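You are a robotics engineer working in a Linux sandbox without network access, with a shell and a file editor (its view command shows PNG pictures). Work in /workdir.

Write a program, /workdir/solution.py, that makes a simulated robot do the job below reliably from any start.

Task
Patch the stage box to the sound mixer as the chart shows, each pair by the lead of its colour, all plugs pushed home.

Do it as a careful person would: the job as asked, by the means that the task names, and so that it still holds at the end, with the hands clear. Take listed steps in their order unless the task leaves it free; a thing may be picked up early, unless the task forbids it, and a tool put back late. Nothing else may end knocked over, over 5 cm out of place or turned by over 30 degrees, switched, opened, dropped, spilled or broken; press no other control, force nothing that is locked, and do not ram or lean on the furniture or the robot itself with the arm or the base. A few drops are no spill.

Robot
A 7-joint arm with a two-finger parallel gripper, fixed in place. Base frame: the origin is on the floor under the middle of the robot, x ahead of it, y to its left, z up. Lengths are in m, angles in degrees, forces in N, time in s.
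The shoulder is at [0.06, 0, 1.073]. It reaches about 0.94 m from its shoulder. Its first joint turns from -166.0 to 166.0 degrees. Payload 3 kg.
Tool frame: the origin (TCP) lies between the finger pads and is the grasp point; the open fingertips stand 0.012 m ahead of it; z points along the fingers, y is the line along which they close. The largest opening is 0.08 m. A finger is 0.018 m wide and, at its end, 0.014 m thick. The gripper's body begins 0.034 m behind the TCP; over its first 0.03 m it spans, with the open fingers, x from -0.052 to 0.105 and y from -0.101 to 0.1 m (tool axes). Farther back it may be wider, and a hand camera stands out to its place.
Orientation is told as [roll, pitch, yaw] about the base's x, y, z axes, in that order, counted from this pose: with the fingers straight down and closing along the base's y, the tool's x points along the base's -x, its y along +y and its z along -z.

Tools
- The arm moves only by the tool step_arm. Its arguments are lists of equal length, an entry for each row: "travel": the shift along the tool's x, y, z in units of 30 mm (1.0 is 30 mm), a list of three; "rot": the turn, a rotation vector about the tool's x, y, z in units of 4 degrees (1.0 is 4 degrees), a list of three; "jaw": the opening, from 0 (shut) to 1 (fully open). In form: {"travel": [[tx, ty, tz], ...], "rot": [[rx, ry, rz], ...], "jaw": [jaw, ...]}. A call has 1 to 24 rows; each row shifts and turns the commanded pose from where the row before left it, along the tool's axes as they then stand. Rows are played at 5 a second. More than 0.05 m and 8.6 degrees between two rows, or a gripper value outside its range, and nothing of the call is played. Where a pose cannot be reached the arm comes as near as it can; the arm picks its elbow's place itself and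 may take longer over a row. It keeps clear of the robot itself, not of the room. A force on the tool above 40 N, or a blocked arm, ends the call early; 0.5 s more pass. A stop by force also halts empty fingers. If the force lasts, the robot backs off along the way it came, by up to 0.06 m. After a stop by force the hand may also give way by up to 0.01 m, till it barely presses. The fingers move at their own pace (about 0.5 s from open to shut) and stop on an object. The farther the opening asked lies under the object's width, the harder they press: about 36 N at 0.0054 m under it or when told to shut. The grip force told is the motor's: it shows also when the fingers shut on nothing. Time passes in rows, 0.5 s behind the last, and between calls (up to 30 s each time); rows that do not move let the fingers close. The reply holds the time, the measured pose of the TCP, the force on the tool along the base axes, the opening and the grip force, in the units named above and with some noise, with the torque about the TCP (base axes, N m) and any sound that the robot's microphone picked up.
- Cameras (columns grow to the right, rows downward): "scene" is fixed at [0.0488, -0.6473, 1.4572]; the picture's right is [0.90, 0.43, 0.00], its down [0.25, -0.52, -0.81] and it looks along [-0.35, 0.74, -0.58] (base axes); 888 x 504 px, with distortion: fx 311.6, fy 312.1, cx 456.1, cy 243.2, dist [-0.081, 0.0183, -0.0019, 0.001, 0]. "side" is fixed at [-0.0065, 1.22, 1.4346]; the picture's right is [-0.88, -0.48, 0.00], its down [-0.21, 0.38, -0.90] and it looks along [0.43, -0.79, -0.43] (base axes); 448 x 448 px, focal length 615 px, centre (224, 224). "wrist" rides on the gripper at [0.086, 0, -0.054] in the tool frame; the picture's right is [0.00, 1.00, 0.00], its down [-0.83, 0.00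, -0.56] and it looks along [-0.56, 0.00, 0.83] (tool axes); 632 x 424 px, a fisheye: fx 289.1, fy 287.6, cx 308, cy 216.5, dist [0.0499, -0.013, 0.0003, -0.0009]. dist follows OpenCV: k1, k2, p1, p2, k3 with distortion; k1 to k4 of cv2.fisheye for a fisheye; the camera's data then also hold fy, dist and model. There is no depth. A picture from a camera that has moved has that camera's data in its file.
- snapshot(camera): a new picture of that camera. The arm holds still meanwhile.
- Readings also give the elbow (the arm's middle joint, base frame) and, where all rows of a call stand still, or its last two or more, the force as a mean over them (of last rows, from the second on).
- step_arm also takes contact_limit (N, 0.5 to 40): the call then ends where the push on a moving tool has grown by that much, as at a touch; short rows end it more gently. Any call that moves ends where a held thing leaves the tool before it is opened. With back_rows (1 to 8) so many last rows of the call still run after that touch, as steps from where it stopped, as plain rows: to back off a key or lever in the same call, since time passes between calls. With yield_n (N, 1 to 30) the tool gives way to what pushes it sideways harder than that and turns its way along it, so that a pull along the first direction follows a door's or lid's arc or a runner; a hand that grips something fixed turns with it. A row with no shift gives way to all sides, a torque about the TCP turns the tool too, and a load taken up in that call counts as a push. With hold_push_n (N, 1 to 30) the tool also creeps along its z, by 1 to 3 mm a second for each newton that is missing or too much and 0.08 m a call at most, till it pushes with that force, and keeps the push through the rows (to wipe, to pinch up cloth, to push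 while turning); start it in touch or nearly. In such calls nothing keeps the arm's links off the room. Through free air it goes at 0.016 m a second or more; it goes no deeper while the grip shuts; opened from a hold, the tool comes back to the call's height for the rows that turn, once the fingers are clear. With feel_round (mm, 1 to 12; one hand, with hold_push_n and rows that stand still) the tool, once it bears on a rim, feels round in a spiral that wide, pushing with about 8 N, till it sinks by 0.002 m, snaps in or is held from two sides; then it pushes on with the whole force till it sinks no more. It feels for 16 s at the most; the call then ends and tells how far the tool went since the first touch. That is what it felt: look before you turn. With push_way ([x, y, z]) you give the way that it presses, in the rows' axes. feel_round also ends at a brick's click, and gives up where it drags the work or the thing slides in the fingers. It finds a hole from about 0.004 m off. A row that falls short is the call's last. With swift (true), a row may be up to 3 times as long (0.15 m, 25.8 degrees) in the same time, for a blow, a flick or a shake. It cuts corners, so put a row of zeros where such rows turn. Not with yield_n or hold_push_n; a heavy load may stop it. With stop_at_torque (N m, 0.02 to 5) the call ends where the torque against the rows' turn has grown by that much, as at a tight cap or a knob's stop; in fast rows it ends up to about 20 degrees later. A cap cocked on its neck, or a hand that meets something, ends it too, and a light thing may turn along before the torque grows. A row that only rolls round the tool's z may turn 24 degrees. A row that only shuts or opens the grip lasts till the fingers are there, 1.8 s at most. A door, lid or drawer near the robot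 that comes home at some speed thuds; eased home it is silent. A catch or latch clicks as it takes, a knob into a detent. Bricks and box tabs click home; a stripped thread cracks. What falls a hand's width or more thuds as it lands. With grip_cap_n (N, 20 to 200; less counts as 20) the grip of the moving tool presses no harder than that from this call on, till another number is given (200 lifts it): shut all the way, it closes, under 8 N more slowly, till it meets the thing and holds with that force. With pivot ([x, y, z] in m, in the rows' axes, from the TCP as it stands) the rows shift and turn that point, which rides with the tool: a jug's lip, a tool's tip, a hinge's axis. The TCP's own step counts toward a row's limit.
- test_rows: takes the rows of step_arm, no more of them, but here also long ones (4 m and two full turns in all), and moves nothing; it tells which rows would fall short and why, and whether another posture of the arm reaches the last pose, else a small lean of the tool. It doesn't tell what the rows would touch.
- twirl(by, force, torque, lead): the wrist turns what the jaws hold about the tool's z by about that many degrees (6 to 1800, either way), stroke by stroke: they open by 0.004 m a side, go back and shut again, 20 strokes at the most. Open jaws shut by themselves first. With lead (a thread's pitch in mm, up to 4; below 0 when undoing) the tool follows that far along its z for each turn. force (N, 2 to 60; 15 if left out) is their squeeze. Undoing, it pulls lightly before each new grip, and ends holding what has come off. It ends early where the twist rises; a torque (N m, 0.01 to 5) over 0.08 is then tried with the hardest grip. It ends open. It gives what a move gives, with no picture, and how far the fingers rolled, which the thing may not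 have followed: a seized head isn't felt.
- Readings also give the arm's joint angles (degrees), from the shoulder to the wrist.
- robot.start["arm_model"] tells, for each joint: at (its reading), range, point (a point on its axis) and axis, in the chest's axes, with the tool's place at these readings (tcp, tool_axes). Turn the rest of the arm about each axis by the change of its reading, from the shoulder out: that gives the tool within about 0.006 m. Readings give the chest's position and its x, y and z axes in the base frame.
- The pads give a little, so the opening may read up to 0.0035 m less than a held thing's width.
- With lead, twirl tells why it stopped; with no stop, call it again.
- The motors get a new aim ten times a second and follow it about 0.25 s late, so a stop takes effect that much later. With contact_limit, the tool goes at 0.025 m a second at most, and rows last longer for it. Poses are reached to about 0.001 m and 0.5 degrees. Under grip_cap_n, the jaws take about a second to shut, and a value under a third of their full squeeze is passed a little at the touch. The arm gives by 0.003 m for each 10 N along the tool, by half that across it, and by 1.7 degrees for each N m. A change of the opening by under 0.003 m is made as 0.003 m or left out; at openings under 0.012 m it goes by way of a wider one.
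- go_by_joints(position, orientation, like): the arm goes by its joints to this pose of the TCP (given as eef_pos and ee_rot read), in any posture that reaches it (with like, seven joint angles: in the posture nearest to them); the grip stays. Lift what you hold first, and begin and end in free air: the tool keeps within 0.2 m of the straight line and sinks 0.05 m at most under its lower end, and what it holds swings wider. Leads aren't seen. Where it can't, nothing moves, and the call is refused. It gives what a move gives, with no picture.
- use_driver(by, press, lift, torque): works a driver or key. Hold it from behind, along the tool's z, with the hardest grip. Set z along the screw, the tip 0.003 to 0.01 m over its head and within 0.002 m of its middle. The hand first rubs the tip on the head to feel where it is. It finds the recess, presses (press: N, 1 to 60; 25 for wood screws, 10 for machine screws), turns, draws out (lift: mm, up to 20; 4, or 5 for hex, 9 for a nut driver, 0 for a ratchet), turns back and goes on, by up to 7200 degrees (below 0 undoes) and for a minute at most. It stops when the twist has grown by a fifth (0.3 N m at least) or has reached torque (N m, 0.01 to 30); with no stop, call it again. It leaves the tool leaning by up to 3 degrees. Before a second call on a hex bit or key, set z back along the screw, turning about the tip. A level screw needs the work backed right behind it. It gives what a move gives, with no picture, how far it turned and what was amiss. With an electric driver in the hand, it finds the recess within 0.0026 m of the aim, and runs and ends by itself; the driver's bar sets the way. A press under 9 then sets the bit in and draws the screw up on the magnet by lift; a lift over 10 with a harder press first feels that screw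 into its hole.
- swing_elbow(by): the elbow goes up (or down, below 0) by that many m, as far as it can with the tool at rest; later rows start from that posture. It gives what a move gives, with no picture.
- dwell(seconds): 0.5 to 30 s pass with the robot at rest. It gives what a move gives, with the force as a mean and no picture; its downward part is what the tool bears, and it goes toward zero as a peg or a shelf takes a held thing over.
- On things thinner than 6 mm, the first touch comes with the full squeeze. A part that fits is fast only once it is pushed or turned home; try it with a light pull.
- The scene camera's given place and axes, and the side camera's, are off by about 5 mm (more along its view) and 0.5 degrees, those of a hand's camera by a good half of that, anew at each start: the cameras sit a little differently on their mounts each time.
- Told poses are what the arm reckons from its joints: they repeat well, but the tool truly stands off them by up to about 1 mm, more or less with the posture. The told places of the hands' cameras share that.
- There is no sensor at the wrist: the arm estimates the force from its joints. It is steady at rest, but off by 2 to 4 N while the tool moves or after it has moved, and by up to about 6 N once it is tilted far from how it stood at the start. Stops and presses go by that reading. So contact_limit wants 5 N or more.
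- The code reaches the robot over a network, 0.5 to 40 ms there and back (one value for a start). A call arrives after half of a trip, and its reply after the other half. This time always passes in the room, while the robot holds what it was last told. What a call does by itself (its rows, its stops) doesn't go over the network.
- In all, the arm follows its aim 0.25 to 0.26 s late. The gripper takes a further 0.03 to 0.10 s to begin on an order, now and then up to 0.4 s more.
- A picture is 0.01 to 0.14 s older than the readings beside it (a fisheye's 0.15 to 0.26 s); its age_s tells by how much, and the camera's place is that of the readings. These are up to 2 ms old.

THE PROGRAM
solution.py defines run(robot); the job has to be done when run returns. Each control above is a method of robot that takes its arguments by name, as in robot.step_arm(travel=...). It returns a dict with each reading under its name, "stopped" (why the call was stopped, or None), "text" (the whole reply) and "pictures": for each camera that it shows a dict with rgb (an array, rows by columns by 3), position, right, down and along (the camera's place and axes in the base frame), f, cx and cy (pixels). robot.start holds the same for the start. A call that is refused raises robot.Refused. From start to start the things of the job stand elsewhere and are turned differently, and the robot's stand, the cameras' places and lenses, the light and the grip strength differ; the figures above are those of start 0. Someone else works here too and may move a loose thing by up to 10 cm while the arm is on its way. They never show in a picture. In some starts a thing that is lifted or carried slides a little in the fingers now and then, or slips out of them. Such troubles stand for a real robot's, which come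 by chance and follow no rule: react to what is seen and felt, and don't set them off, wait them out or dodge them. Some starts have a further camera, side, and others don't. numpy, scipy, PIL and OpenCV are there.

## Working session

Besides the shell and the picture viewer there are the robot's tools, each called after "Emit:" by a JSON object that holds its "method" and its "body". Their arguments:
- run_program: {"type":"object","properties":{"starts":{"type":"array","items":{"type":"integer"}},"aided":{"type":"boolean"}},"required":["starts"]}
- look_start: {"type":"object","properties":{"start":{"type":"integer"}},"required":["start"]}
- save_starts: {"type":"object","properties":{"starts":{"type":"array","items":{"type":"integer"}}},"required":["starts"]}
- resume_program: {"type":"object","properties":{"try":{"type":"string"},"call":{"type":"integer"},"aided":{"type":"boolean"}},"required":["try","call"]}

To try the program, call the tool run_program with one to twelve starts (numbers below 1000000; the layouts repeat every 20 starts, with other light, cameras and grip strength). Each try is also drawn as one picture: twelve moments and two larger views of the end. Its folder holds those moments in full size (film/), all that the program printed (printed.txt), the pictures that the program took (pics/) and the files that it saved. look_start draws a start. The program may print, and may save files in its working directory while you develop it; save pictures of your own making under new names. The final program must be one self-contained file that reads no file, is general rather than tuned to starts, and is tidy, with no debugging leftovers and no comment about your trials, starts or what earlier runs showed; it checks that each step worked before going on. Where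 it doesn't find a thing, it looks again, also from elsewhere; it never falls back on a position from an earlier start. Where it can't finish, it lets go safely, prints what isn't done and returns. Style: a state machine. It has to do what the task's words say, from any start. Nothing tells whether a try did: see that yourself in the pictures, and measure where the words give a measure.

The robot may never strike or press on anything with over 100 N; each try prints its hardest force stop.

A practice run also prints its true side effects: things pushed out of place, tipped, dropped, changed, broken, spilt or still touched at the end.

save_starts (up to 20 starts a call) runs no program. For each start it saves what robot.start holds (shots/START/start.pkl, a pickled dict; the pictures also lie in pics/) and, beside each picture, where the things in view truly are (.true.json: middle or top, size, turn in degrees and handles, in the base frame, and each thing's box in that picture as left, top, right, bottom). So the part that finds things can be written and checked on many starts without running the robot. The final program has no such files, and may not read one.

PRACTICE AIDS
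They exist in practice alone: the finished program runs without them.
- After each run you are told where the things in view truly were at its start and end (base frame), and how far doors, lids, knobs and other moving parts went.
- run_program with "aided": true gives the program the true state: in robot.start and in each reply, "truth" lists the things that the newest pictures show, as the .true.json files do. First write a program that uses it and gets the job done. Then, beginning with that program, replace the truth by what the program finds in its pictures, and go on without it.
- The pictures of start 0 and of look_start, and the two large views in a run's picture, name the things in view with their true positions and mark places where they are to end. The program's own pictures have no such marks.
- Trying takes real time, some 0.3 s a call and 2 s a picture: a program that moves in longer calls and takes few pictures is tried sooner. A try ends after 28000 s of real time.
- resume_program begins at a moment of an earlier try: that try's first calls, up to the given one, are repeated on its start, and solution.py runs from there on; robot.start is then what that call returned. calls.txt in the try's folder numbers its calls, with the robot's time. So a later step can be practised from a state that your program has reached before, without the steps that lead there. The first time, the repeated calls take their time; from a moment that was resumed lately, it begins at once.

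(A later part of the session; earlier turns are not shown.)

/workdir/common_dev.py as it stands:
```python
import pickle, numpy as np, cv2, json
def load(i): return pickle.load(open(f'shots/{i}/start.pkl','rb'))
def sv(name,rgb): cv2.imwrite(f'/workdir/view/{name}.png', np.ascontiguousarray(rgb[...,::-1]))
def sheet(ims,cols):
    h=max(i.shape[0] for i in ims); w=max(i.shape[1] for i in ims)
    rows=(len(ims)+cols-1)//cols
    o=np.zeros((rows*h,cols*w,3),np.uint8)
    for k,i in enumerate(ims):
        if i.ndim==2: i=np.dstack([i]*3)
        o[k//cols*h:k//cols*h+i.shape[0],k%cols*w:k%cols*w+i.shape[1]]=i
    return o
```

View /workdir/view/side.png

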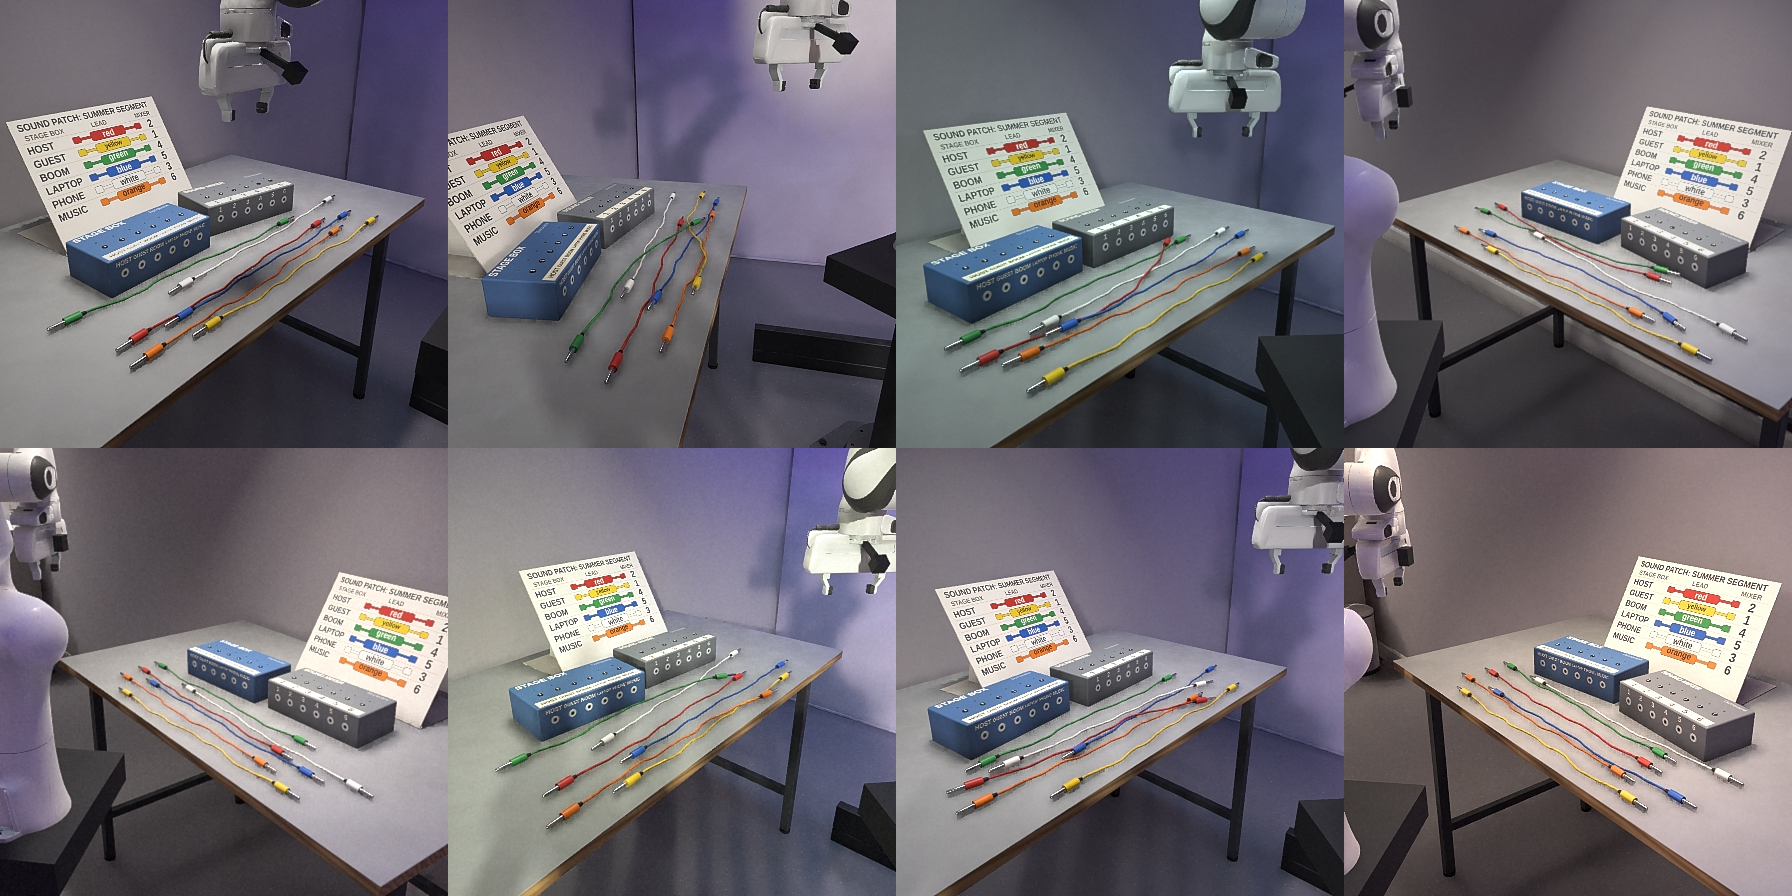

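View /workdir/view/w0.png

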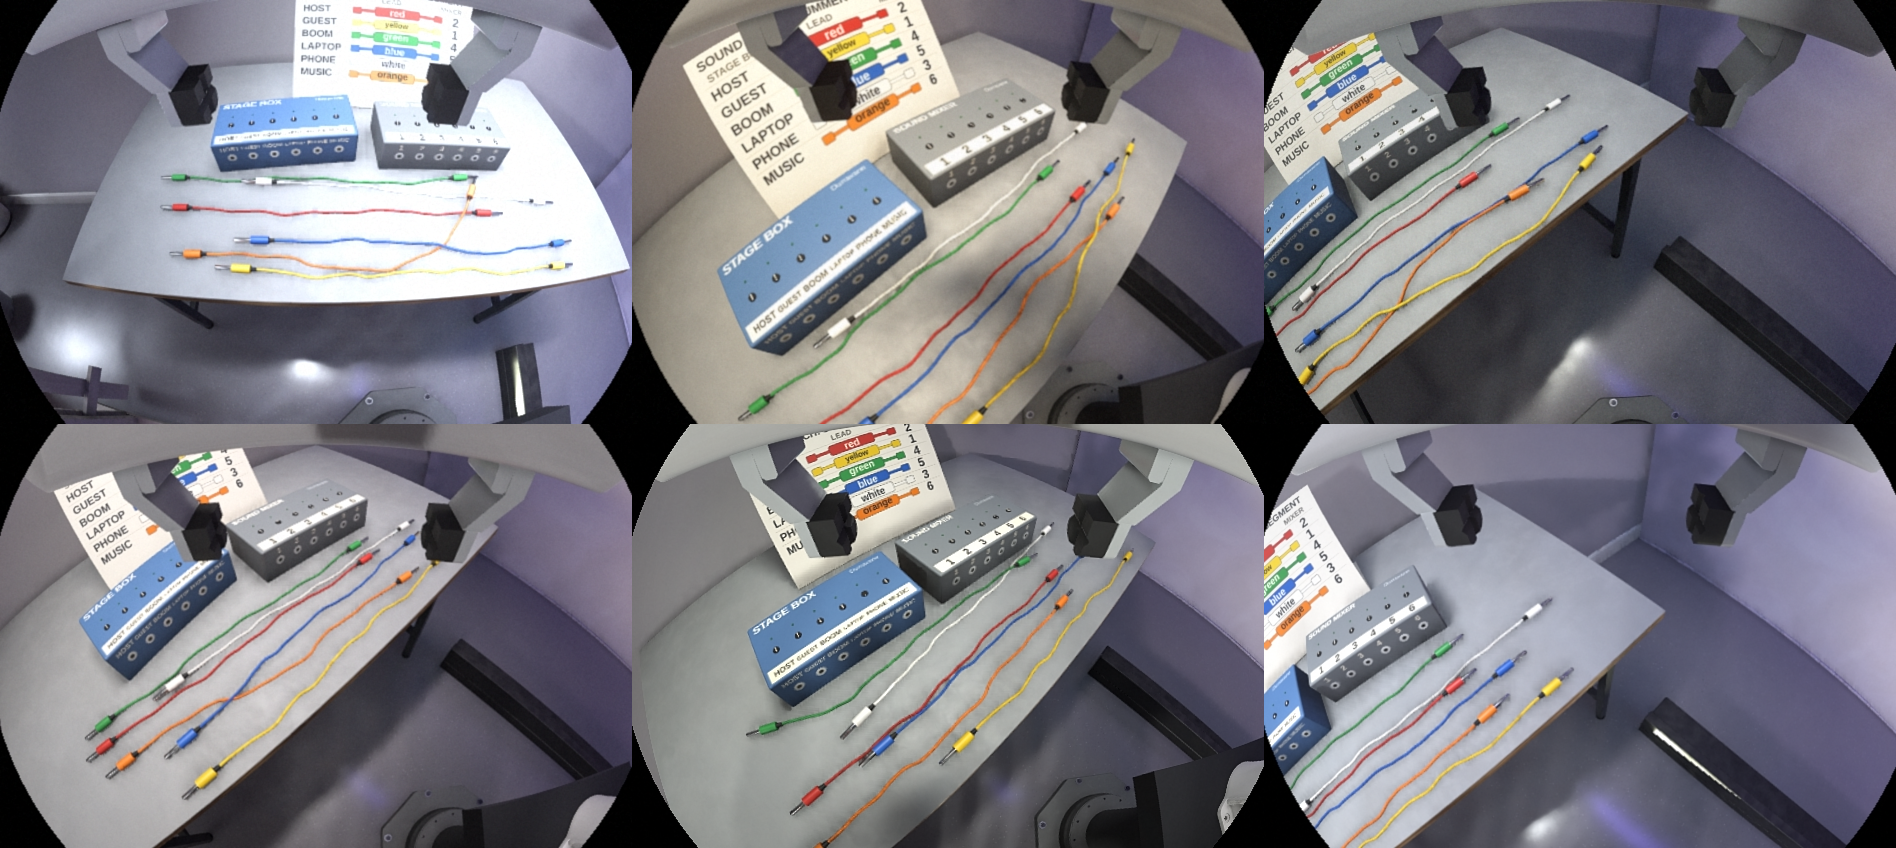

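View /workdir/view/w6.png

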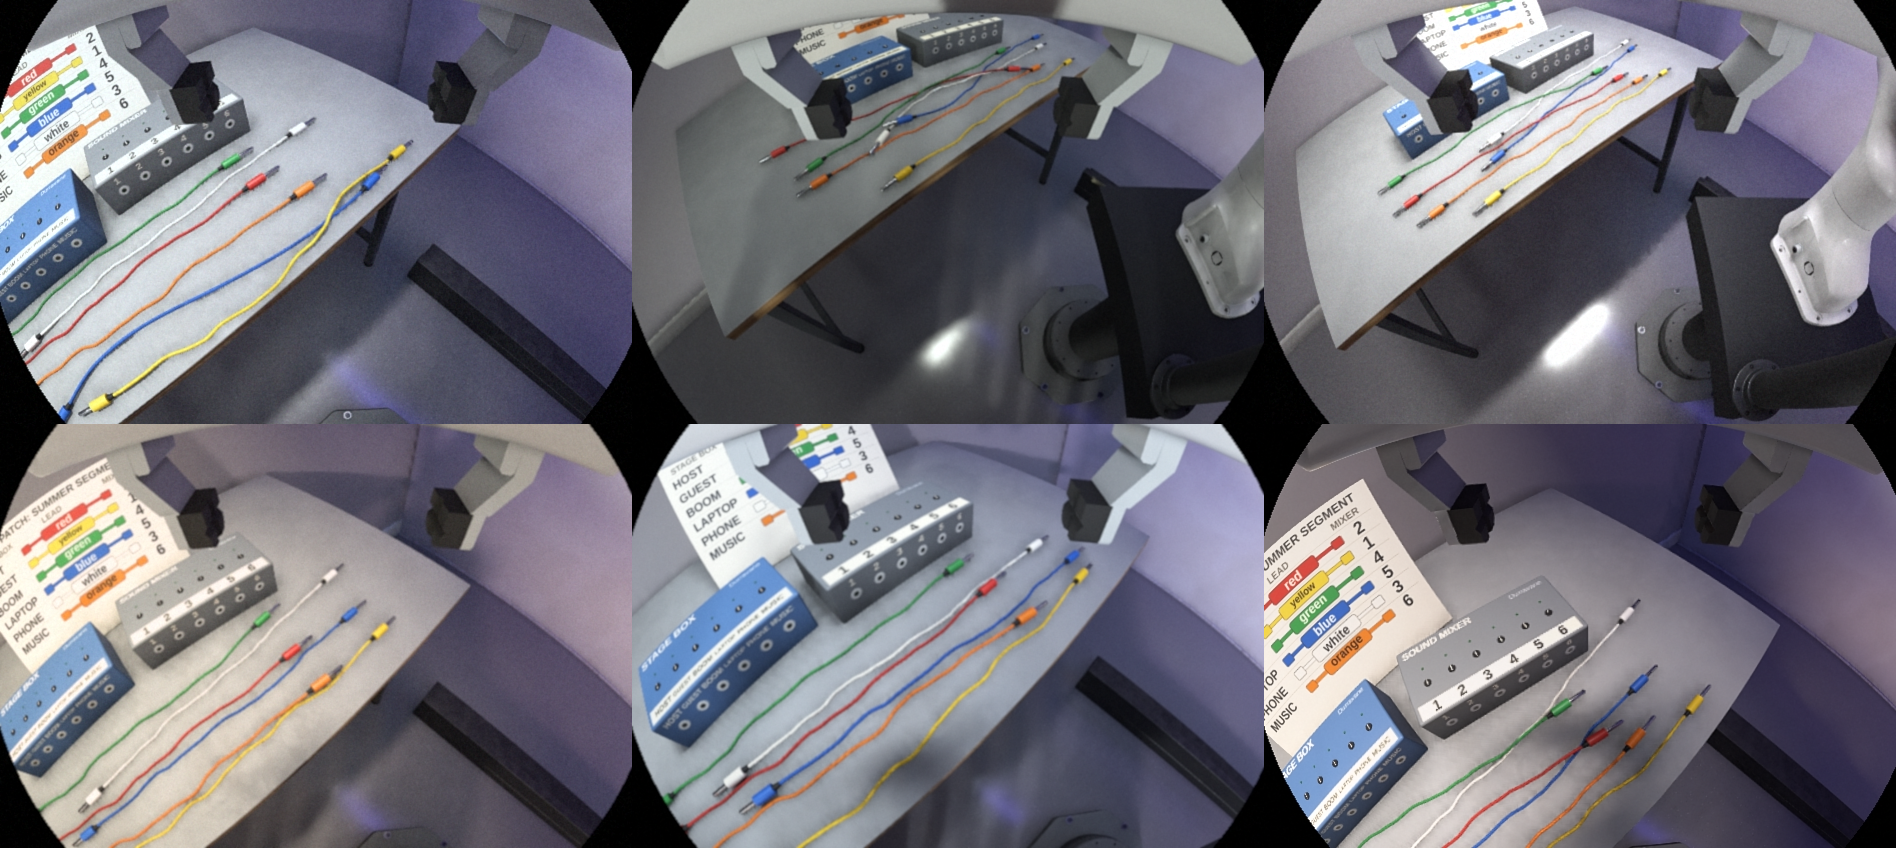

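View /workdir/view/w12.png

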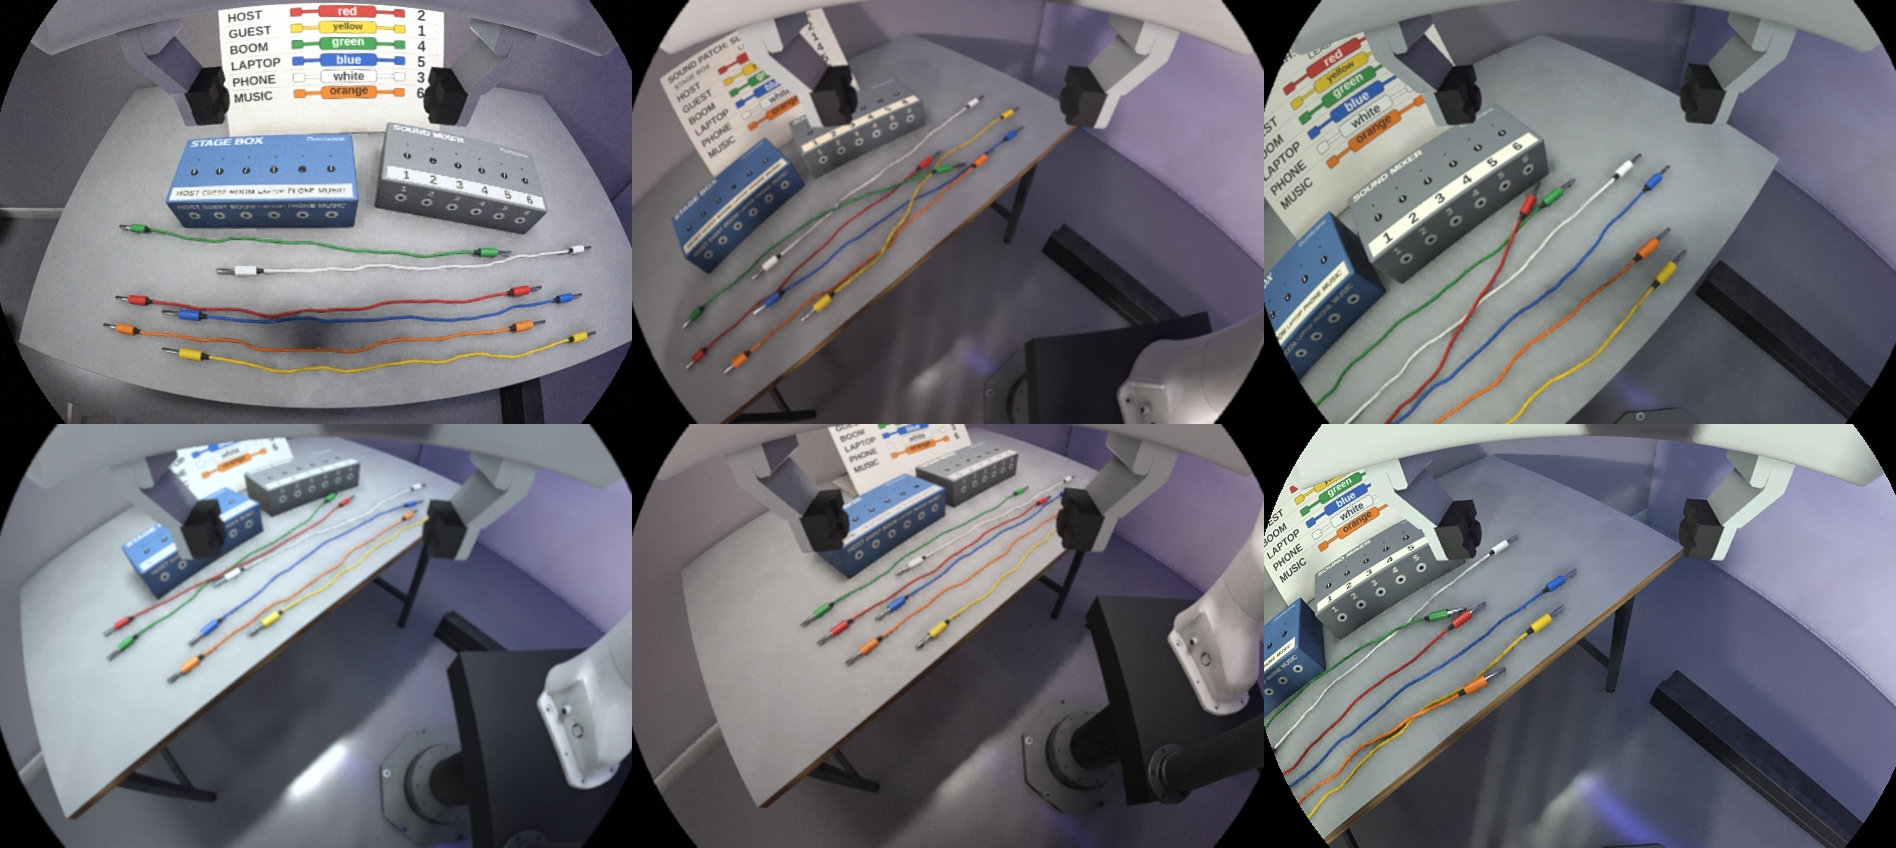

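```bash
cd /workdir; cat > base_dev.py <<'E'
import numpy as np, cv2, pickle, time
from scipy.spatial.transform import Rotation as Rot
R0=np.diag([-1.,1.,-1.])
def pose_of(r):
    return np.array(r['eef_pos'],float), Rot.from_euler('xyz',r['ee_rot'],degrees=True).as_matrix()@R0
def ori(yaw,pitch=0,roll=0):
    return Rot.from_euler('xyz',[roll,pitch,yaw],degrees=True).as_matrix()@R0
class Arm:
    def __init__(s,robot):
        s.robot=robot; s.last=robot.start; s.p,s.R=pose_of(s.last); s.jaw=s.last['opening']/0.08; s.log=[]
    def move(s,p,R=None,jaw=None,step=0.04,turn=7,hold=0,show=True,**kw):
        R=s.R if R is None else R
        if jaw is not None: s.jaw=jaw
        p=np.array(p,float)
        rv=Rot.from_matrix(s.R.T@R).as_rotvec()
        n=max(1,int(np.ceil(max(np.linalg.norm(p-s.p)/step,np.degrees(np.linalg.norm(rv))/turn))))
        d=(p-s.p)/n; tr=[];ro=[]
        for i in range(n):
            Ri=s.R@Rot.from_rotvec(rv*i/n).as_matrix()
            tr.append((Ri.T@d/0.03).tolist()); ro.append((np.degrees(rv/n)/4).tolist())
        tr+=[[0,0,0]]*hold; ro+=[[0,0,0]]*hold
        for i in range(0,len(tr),24):
            t=time.time()
            s.last=s.robot.step_arm(travel=tr[i:i+24],rot=ro[i:i+24],jaw=[s.jaw]*len(tr[i:i+24]),**kw)
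            if s.last['stopped']: break
        s.p,s.R=p,R
        pm,Rm=pose_of(s.last)
        if show: print('move t',s.last['t'],'err mm',np.round((pm-p)*1000,1),'deg',np.round(np.degrees(Rot.from_matrix(Rm@R.T).as_rotvec()),2),'F',s.last['wrist_force'],'op',s.last['opening'],s.last['grip_force'],s.last['stopped'],list(s.last['pictures']))
        if s.last['stopped']: s.p,s.R=pm,Rm
        return s.last
    def snap(s,cam='wrist'):
        r=s.robot.snapshot(camera=cam); s.log.append(r); return r
    def save(s): pickle.dump(s.log,open('log.pkl','wb'))
E
cat base_dev.py > solution.py; cat >> solution.py <<'E'
def run(robot):
    a=Arm(robot)
    r=a.move([0.50,0.17,1.05],ori(0))
    print(r['text']); print(r.keys())
    r=a.snap(); print(r['text']); print(r.get('truth'))
    for p,R in [([0.55,0.30,0.90],ori(0)),([0.60,0.30,0.84],ori(0)),([0.60,0.24,0.80],ori(0)),([0.60,0.36,0.80],ori(0)),([0.60,0.30,0.84],ori(0,-20)),
                ([0.60,0.0,0.84],ori(0)),([0.60,0.0,0.80],ori(0)),([0.60,0.06,0.84],ori(-20,-15)),([0.65,0.1,0.98],ori(0,-30)),([0.43,0.40,0.82],ori(0)),([0.43,0.40,0.78],ori(90)),([0.55,0.53,0.78],ori(90))]:
        a.move(p,R,hold=1); r=a.snap()
        print([t for t in r['truth'] if 'lead' not in t['name'] and 'plug' not in t['name']] if isinstance(r.get('truth'),list) else r.get('truth'))
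    a.snap('side')
    a.save()
E
```

```text
(no output)
```

Emit:
{"method": "run_program", "body": {"starts": [0], "aided": true}}

```text
start 0: the program ran to its end; ended at 26 s after 27 calls; force stops 0; side effects: none; picture: runs/002_start0/film.png
truly, at the start (base frame, m): red lead middle [0.538, 0.246, 0.743]; red plug middle [0.546, 0.536, 0.747], turned 178.0 degrees; red plug middle [0.531, -0.044, 0.747], turned -2.0 degrees; yellow lead middle [0.421, 0.11, 0.743]; yellow plug middle [0.43, 0.4, 0.747], turned 176.0 degrees; yellow plug middle [0.412, -0.18, 0.747], turned 2.0 degrees; green lead middle [0.611, 0.271, 0.743]; green plug middle [0.619, 0.561, 0.747], turned 177.0 degrees; green plug middle [0.617, -0.018, 0.747], turned 5.0 degrees; blue lead middle [0.468, 0.087, 0.744]; blue plug middle [0.481, 0.376, 0.747], turned 0.0 degrees; blue plug middle [0.459, -0.202, 0.747], turned -177.0 degrees; white lead middle [0.583, 0.093, 0.743]; white plug middle [0.604, 0.382, 0.747], turned -3.0 degrees; white plug middle [0.558, -0.196, 0.747], turned 175.0 degrees; orange lead middle [0.461, 0.205, 0.744]
truly, at the end (base frame, m): red lead middle [0.538, 0.246, 0.743]; red plug middle [0.546, 0.536, 0.747], turned 178.0 degrees; red plug middle [0.531, -0.044, 0.747], turned -2.0 degrees; yellow lead middle [0.421, 0.11, 0.743]; yellow plug middle [0.43, 0.4, 0.747], turned 176.0 degrees; yellow plug middle [0.412, -0.18, 0.747], turned 2.0 degrees; green lead middle [0.611, 0.271, 0.743]; green plug middle [0.619, 0.561, 0.747], turned 177.0 degrees; green plug middle [0.617, -0.018, 0.747], turned 5.0 degrees; blue lead middle [0.468, 0.087, 0.744]; blue plug middle [0.481, 0.376, 0.747], turned 0.0 degrees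; blue plug middle [0.459, -0.202, 0.747], turned -177.0 degrees; white lead middle [0.583, 0.093, 0.743]; white plug middle [0.604, 0.382, 0.747], turned -3.0 degrees; white plug middle [0.558, -0.196, 0.747], turned 175.0 degrees; orange lead middle [0.461, 0.205, 0.744]
ze': [0.014, 0.014, 0.07], 'yaw': 177.0, 'tilt': 90, 'foot_top_z': [0.74, 0.754]}, {'name': 'green plug', 'centre': [0.617, -0.018, 0.747], 'size': [0.014, 0.014, 0.07], 'yaw': 5.0, 'tilt': 90, 'foot_top_z': [0.739, 0.755]}, {'name': 'blue lead', 'centre': [0.468, 0.087, 0.744], 'corners': [[0.457, -0.169, 0.747], [0.48, 0.343, 0.747], [0.48, 0.343, 0.747], [0.457, -0.169, 0.747]], 'top_z': 0.747}, {'name': 'blue plug', 'centre': [0.481, 0.376, 0.747], 'size': [0.014, 0.014, 0.07], 'yaw': 0.0, 'tilt': 90, 'foot_top_z': [0.739, 0.755]}, {'name': 'blue plug', 'centre': [0.459, -0.202, 0.747], 'size': [0.014, 0.014, 0.07], 'yaw': -177.0, 'tilt': 90, 'foot_top_z': [0.739, 0.755]}, {'name': 'white lead', 'centre': [0.583, 0.093, 0.743], 'corners': [[0.56, -0.163, 0.747], [0.602, 0.349, 0.747], [0.602, 0.349, 0.747], [0.56, -0.163, 0.747]], 'top_z': 0.747}, {'name': 'white plug', 'centre': [0.604, 0.382, 0.747], 'size': [0.014, 0.014, 0.07], 'yaw': -3.0, 'tilt': 90, 'foot_top_z': [0.739, 0.755]}, {'name': 'white plug', 'centre': [0.558, -0.196, 0.747], 'size': [0.014, 0.014, 0.07], 'yaw': 175.0, 'tilt': 90, 'foot_top_z': [0.739, 0.755]}, {'name': 'orange lead', 'centre': [0.461, 0.205, 0.744], 'corners': [[0.544, -0.001, 0.751], [0.558, -0.009, 0.752], [0.453, 0.454, 0.747], [0.453, 0.454, 0.747]], 'top_z': 0.752}]
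move t 5.0 err mm [-0.5  0.3  0.8] deg [0. 0. 0.] F [1.9, 1.9, -0.1] op 0.08 0.2 None []
[]
move t 6.0 err mm [-0.3  0.3  0.2] deg [0. 0. 0.] F [4.5, -0.9, 0.7] op 0.08 0.1 None []
[]
move t 7.3 err mm [0.1 0.4 0.3] deg [0. 0. 0.] F [2.1, -1.2, -0.8] op 0.08 0.0 None []
[]
move t 8.6 err mm [-0.4  0.6  0.5] deg [-0.1  0.   0. ] F [1.9, -0.4, 0.0] op 0.08 0.0 None []
[]
move t 9.9 err mm [-0.4  0.6  0.2] deg [ 0.   0.2 -0.1] F [0.5, -2.0, 1.2] op 0.08 0.1 None []
[]
move t 13.0 err mm [-0.5  1.   0.4] deg [-0.  -0.1 -0.1] F [3.1, 0.3, 0.1] op 0.08 0.1 None []
[]
move t 13.9 err mm [-0.1  0.7 -0.3] deg [-0.  -0.1 -0.1] F [1.8, -1.6, 1.1] op 0.08 0.0 None []
[]
move t 16.2 err mm [-0.4 -0.1 -0.3] deg [ 0.24 -0.19  0.08] F [1.4, -0.3, 0.9] op 0.08 0.1 None []
[]
move t 17.7 err mm [ 0.1  0.3 -0.2] deg [-0.17  0.1  -0.1 ] F [-0.1, -1.2, 0.3] op 0.08 0.1 None []
[]
move t 20.6 err mm [-0.6  0.9  0.1] deg [ 0.1 -0.1  0. ] F [2.4, -2.9, 0.4] op 0.08 0.0 None []
[]
move t 23.9 err mm [-0.2  1.2 -0.6] deg [-0.1  0.  -0.1] F [1.9, -1.7, 3.6] op 0.08 0.1 None []
[]
move t 25.6 err mm [-0.3  0.9  0. ] deg [-0.2  0.  -0.1] F [1.4, -1.5, 0.7] op 0.08 0.0 None []
[]
```

```bash
cd /workdir; ls -R runs/002_start0; head -c 2500 runs/002_start0/printed.txt; cat runs/002_start0/calls.txt | head -5; python3 -c "
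from common_dev import *
L=pickle.load(open('runs/002_start0/log.pkl','rb'))
sv('a',sheet([s['pictures']['wrist']['rgb'][::-1,::-1] for s in L[:9]],3))
sv('b',sheet([s['pictures']['wrist']['rgb'][::-1,::-1] for s in L[9:13]],2))
"
```

```text
runs/002_start0:
calls.txt
film
film.png
log.pkl
pics
printed.txt
solution.py

runs/002_start0/film:
00_0s.png
01_0s.png
02_6s.png
03_6s.png
04_13s.png
05_13s.png
06_21s.png
07_21s.png
08_26s.png
09_26s.png
10_26s.png
11_26s.png

runs/002_start0/pics:
000_scene.json
000_scene.png
000_side.json
000_side.png
000_wrist.json
000_wrist.png
002_wrist.json
002_wrist.png
004_wrist.json
004_wrist.png
007_wrist.json
007_wrist.png
009_wrist.json
009_wrist.png
011_wrist.json
011_wrist.png
013_wrist.json
013_wrist.png
016_wrist.json
016_wrist.png
018_wrist.json
018_wrist.png
020_wrist.json
020_wrist.png
022_wrist.json
022_wrist.png
025_wrist.json
025_wrist.png
027_wrist.json
027_wrist.png
030_wrist.json
030_wrist.png
031_side.json
031_side.png
move t 2.3 err mm [-0.8  1.2  0.7] deg [ 0.  -0.1  0. ] F [2.1, 0.9, 1.8] op 0.08 0.1 None []
t: 2.3
eef_pos: [0.4992, 0.1712, 1.0507]
ee_rot: [0.0, -0.1, 0.0]
wrist_force: [2.1, 0.9, 1.8]
torque: [-0.09, 0.15, -0.1]
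opening: 0.08
grip_force: 0.1
joint angles: [36.8, -12.1, -14.9, 134.9, -3.7, 56.8, 24.2]
elbow: [0.082, -0.01, 1.3989]
joints allow a turn about the tool's z of: [100.0, -240.0]
chest position: [-0.0, 0.0001, 1.073]
chest axes: [[1.0, 0.0, 0.0001], [0.0, 1.0, 0.0], [-0.0001, 0.0, 1.0]]
dict_keys(['stopped', 'text', 't', 'eef_pos', 'ee_rot', 'wrist_force', 'torque', 'opening', 'grip_force', 'joint angles', 'elbow', "joints allow a turn about the tool's z of", 'chest position', 'chest axes', 'truth', 'pictures'])
taken
[{'name': 'red lead', 'centre': [0.538, 0.246, 0.743], 'corners': [[0.532, -0.012, 0.747], [0.532, -0.012, 0.747], [0.545, 0.503, 0.747], [0.545, 0.503, 0.747]], 'top_z': 0.747}, {'name': 'red plug', 'centre': [0.546, 0.536, 0.747], 'size': [0.014, 0.014, 0.07], 'yaw': 178.0, 'tilt': 90, 'foot_top_z': [0.739, 0.755]}, {'name': 'red plug', 'centre': [0.531, -0.044, 0.747], 'size': [0.014, 0.014, 0.07], 'yaw': -2.0, 'tilt': 90, 'foot_top_z': [0.739, 0.755]}, {'name': 'yellow lead', 'centre': [0.421, 0.11, 0.743], 'corners': [[0.413, -0.147, 0.747], [0.429, 0.367, 0.747], [0.429, 0.367, 0.747], [0.413, -0.147, 0.747]], 'top_z': 0.747}, {'name': 'yellow plug', 'centre': [0.43, 0.4, 0.747], 'size': [0.014, 0.014, 0.07], 'yaw': 176.0, 'tilt': 90, 'foot_top_z': [0.74, 0.754]}, {'name': 'yellow plug', 'centre': [0.412, -0.18, 0.747], 'size': [0.014, 0.014, 0.07], 'yaw': 2.0, 'tilt': 90, 'foot_top_z': [0.74, 0.754]}, {'name': 'green lead', 'centre': [0.611, 0.271, 0.743], 'corners': [[0.614, 0.015, 0.747], [0.614, 0.015, 0.747], [0.618, 0.528, 0.747], [0.618, 0.528, 0.747]], 'top_z': 0.747}, {'name': 'green plug', 'centre': [0.619, 0.561, 0.747], 'size': [0.014, 0.014, 0.07], 'yaw': 177.0, 'tilt': 90, 'foot_top_z': [0.74, 0.754]}, {'name': 'green plug', 'centre': [0.617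, -0.018, 0.747], 'size': [0.014, 0.014, 0.07], 'yaw': 5.0, 'tilt': 90, 'foot_top_z': [0.739, 0.755]}, {'name': 'blue lead', 'centre': [0.468, 0.087, 0.744], 'corners': [[0.457, -0.169, 0.747], [0.48, 0.343, 0.747], [0.48, 0.343, 0.747], [0.457, -0.169, 0.747]], 'top_z': 0.747}, {'name': 'blue plug', 'centre': [0.481, 0.376, 0.747], 'size': [0.014, 0.014, 0.07], 'yaw': 0.0, 'tilt': 90, 'foot_top_z': [0.739, 0.755]}, {'name': 'blue plug', 'centre': [0.459, -0.202, 0.747], 's1 2.3 s step_arm
2 2.3 s snapshot
3 5.0 s step_arm
4 5.0 s snapshot
5 6.0 s step_arm
```

View /workdir/view/a.png

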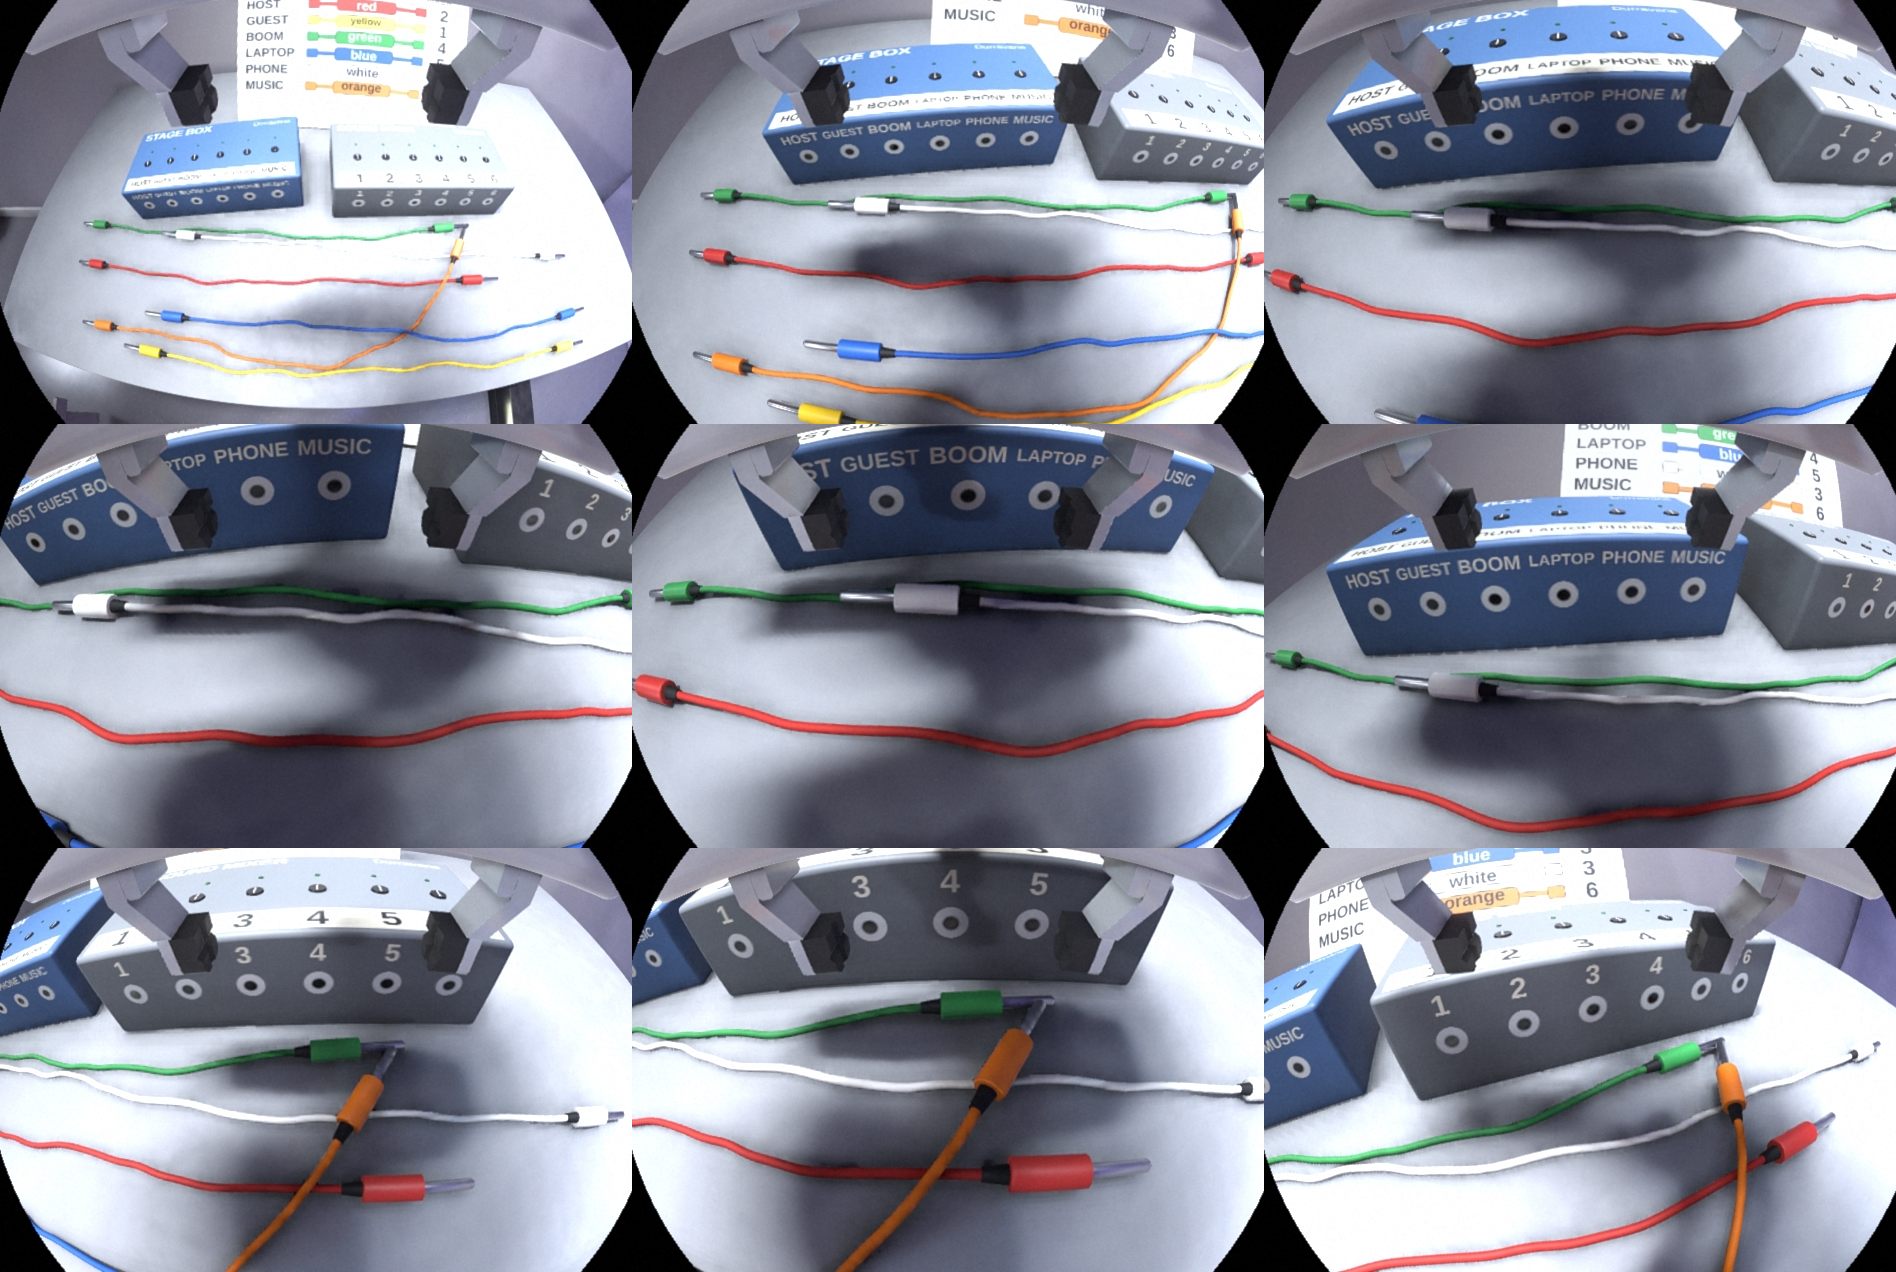

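View /workdir/view/b.png

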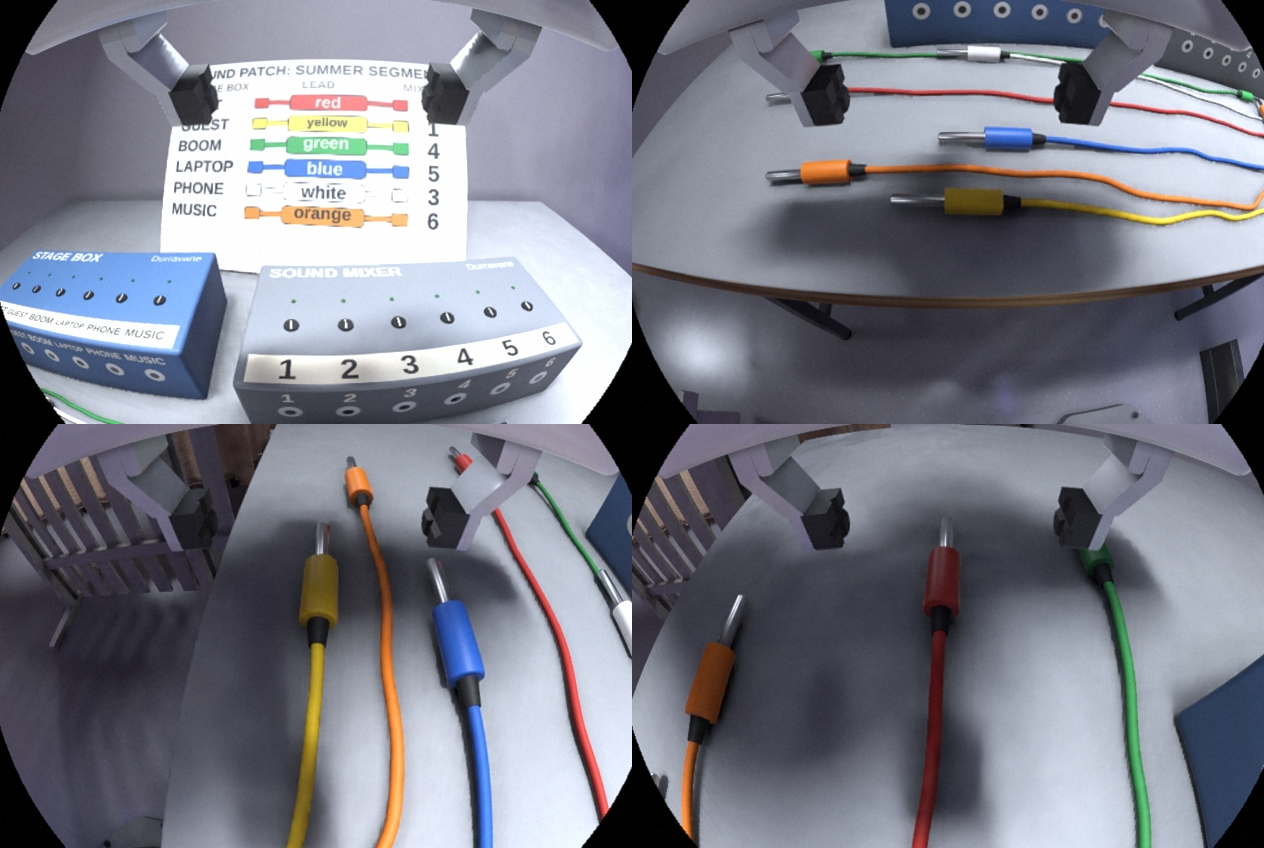

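View /workdir/runs/002_start0/film.png

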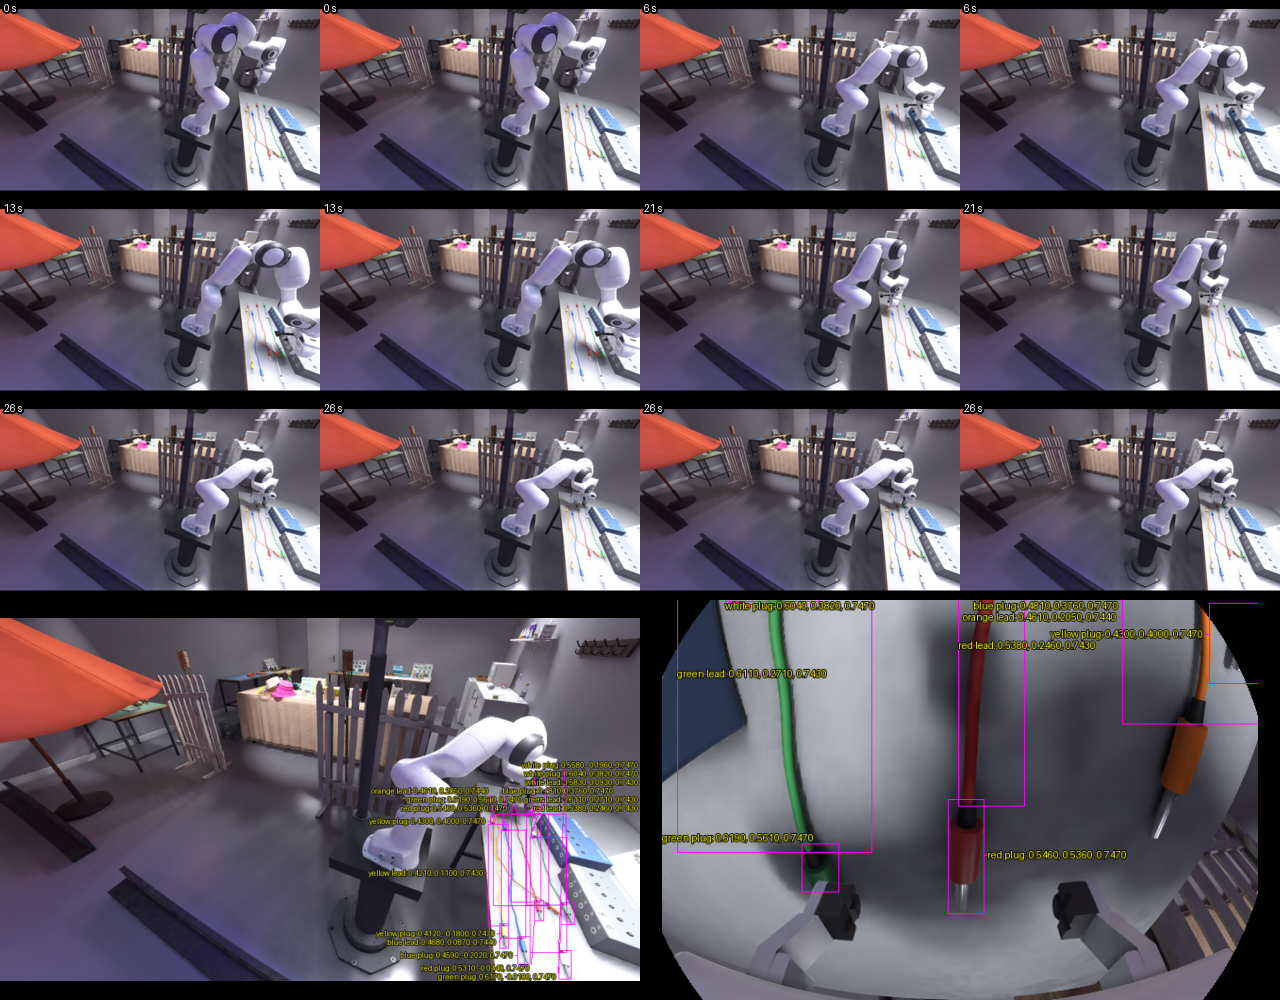

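```bash
cd /workdir; cat > cam_dev.py <<'E'
import numpy as np, cv2
class Cam:
    def __init__(s,pic):
        s.rgb=pic['rgb']; s.p=np.array(pic['position'],float)
        M=np.array([pic['right'],pic['down'],pic['along']],float).T
        u,_,v=np.linalg.svd(M); s.R=u@v
        s.fx=pic['f']; s.fy=pic.get('fy',pic['f']); s.cx=pic['cx']; s.cy=pic['cy']; s.k=np.array(pic.get('dist',[0,0,0,0]),float)
    def proj(s,P):
        q=(np.asarray(P,float)-s.p)@s.R
        r=np.hypot(q[...,0],q[...,1])+1e-12; th=np.arctan2(r,q[...,2]); t2=th*th; k=s.k
        d=th*(1+t2*(k[0]+t2*(k[1]+t2*(k[2]+t2*k[3]))))/r
        return np.stack([s.cx+s.fx*d*q[...,0],s.cy+s.fy*d*q[...,1]],-1)
    def ray(s,uv):
        uv=np.asarray(uv,float); x=(uv[...,0]-s.cx)/s.fx; y=(uv[...,1]-s.cy)/s.fy
        d=np.hypot(x,y)+1e-12; th=d.copy(); k=s.k
        for _ in range(8):
            t2=th*th; th=d/(1+t2*(k[0]+t2*(k[1]+t2*(k[2]+t2*k[3]))))
        return np.stack([np.sin(th)*x/d,np.sin(th)*y/d,np.cos(th)],-1)@s.R.T
    def plane(s,o,u,v,nu,nv):
        g=np.asarray(o)+np.arange(nu)[None,:,None]*np.asarray(u)+np.arange(nv)[:,None,None]*np.asarray(v)
        m=s.proj(g).astype(np.float32)
        return cv2.remap(s.rgb,m[...,0],m[...,1],cv2.INTER_CUBIC)
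def tri(cams,uvs):
    A=np.zeros((3,3));b=np.zeros(3)
    for c,uv in zip(cams,uvs):
        d=c.ray(uv); M=np.eye(3)-np.outer(d,d); A+=M; b+=M@c.p
    P=np.linalg.solve(A,b); return P,[np.round(c.proj(P)-uv,1) for c,uv in zip(cams,uvs)]
E
cat > t1.py <<'E'
from common_dev import *
from cam_dev import *
np.set_printoptions(precision=4,suppress=True,linewidth=200)
L=pickle.load(open('runs/002_start0/log.pkl','rb'))
C=[Cam(s['pictures']['wrist']) for s in L[:13]]
def U(k,x,y): return np.array([631-(x-632*(k%3)),423-(y-424*(k//3))],float)
def T(name,d):
    P,e=tri([C[k] for k in d],[U(k,*d[k]) for k in d]); print(name,P,e)
T('host',{1:(809,156),2:(1385,150),4:(817,503),5:(1379,609)})
T('guest',{1:(849,151),2:(1436,142),4:(885,500),5:(1432,603),3:(74,529)})
T('boom',{1:(893,147),2:(1498,134),4:(968,494),5:(1494,598),3:(123,515)})
T('laptop',{1:(939,143),2:(1563,128),4:(1045,495),5:(1562,594)})
T('phone',{1:(985,140),2:(1630,124),5:(1631,591),3:(257,490)})
T('music',{1:(1029,138),4:(1161,506),5:(1692,589),3:(334,484)})
T('m1',{1:(1140,157),2:(1830,151),6:(135,994),7:(740,945),8:(1451,1040)})
T('m3',{6:(250,985),7:(869,926),8:(1592,1008)})
T('m5',{6:(386,983),7:(1032,924),8:(1700,989)})
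T('blue top left front',{1:(762,130),2:(1324,127),5:(1328,571)})
T('blue bot left front',{1:(793,184),2:(1377,187),5:(1367,654),4:(781,568)})
T('blue bot right front',{1:(1052,163),2:(1717,158),5:(1726,633),3:(388,534)})
ims=[]
ims.append(C[0].plane([1.1,0.7,0.747],[0,-.001,0],[-.001,0,0],1000,800))
ims.append(C[0].plane([1.1,0.7,0.81],[0,-.001,0],[-.001,0,0],1000,800))
sv('a',sheet(ims,2))
for k in (10,11,12):
    c=C[k]; p=L[k]['eef_pos']
    ims.append(c.plane([p[0]+.06,p[1]+.06,0.747],[0,-.0002,0],[-.0002,0,0],600,600))
sv('b',sheet(ims[2:],3))
for s in L[:13]:
    from base_dev import pose_of
    p,R=pose_of(s); c=Cam(s['pictures']['wrist']); print(R.T@(c.p-p), R.T@c.R[:,2], s['joint angles'])
E
python3 t1.py
```

```text
host [0.6292 0.4266 0.7884] [array([-1., -1.]), array([-0.3,  0.8]), array([ 1.4, -5. ]), array([0.3, 4.8])]
guest [0.6398 0.3944 0.7822] [array([ 0.8, -0.7]), array([-0.5,  1.3]), array([-1. , -1.8]), array([0.2, 0.7]), array([0. , 0.4])]
boom [0.6429 0.354  0.7828] [array([ 0.2, -0.3]), array([0.9, 0.8]), array([-0.5, -1.9]), array([-0.6,  0.8]), array([-0. ,  0.4])]
laptop [0.6468 0.3144 0.7827] [array([ 0.4, -0.6]), array([0.1, 0.9]), array([ 0.1, -1.1]), array([-0.7,  0.9])]
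phone [0.6502 0.2743 0.7831] [array([ 0.2, -0.7]), array([0.3, 0.6]), array([-0.3,  1. ]), array([-0.5, -0.7])]
music [0.6555 0.2345 0.7826] [array([ 0.8, -0.1]), array([-0.1, -0.1]), array([-0.3,  1.1]), array([-0.8, -0.8])]
m1 [0.6384 0.123  0.7825] [array([-0.1, -0.1]), array([-0.3, -0.3]), array([-1.6,  0.9]), array([0.7, 0.8]), array([ 1.3, -1.6])]
m3 [0.6383 0.0429 0.7835] [array([-0.9,  0.4]), array([1.1, 1.5]), array([-0.2, -1.7])]
m5 [ 0.6409 -0.0367  0.7825] [array([-0.9,  0.3]), array([1. , 1.1]), array([-0.2, -1. ])]
blue top left front [0.6374 0.4713 0.8122] [array([ 1.1, -4.8]), array([-2.8,  5.7]), array([1.3, 1.2])]
blue bot left front [0.6398 0.4726 0.739 ] [array([0.4, 0.3]), array([0.1, 1.2]), array([1.4, 0.7]), array([-2.5, -2.6])]
blue bot right front [0.6581 0.2011 0.7472] [array([-0.9, -0.4]), array([-1.2, -0. ]), array([1.9, 2. ]), array([ 0.9, -2. ])]Traceback (most recent call last):
  File "/workdir/t1.py", line 26, in <module>
    c=C[k]; p=L[k]['eef_pos']
              ~~~~^^^^^^^^^^^
KeyError: 'eef_pos'
```

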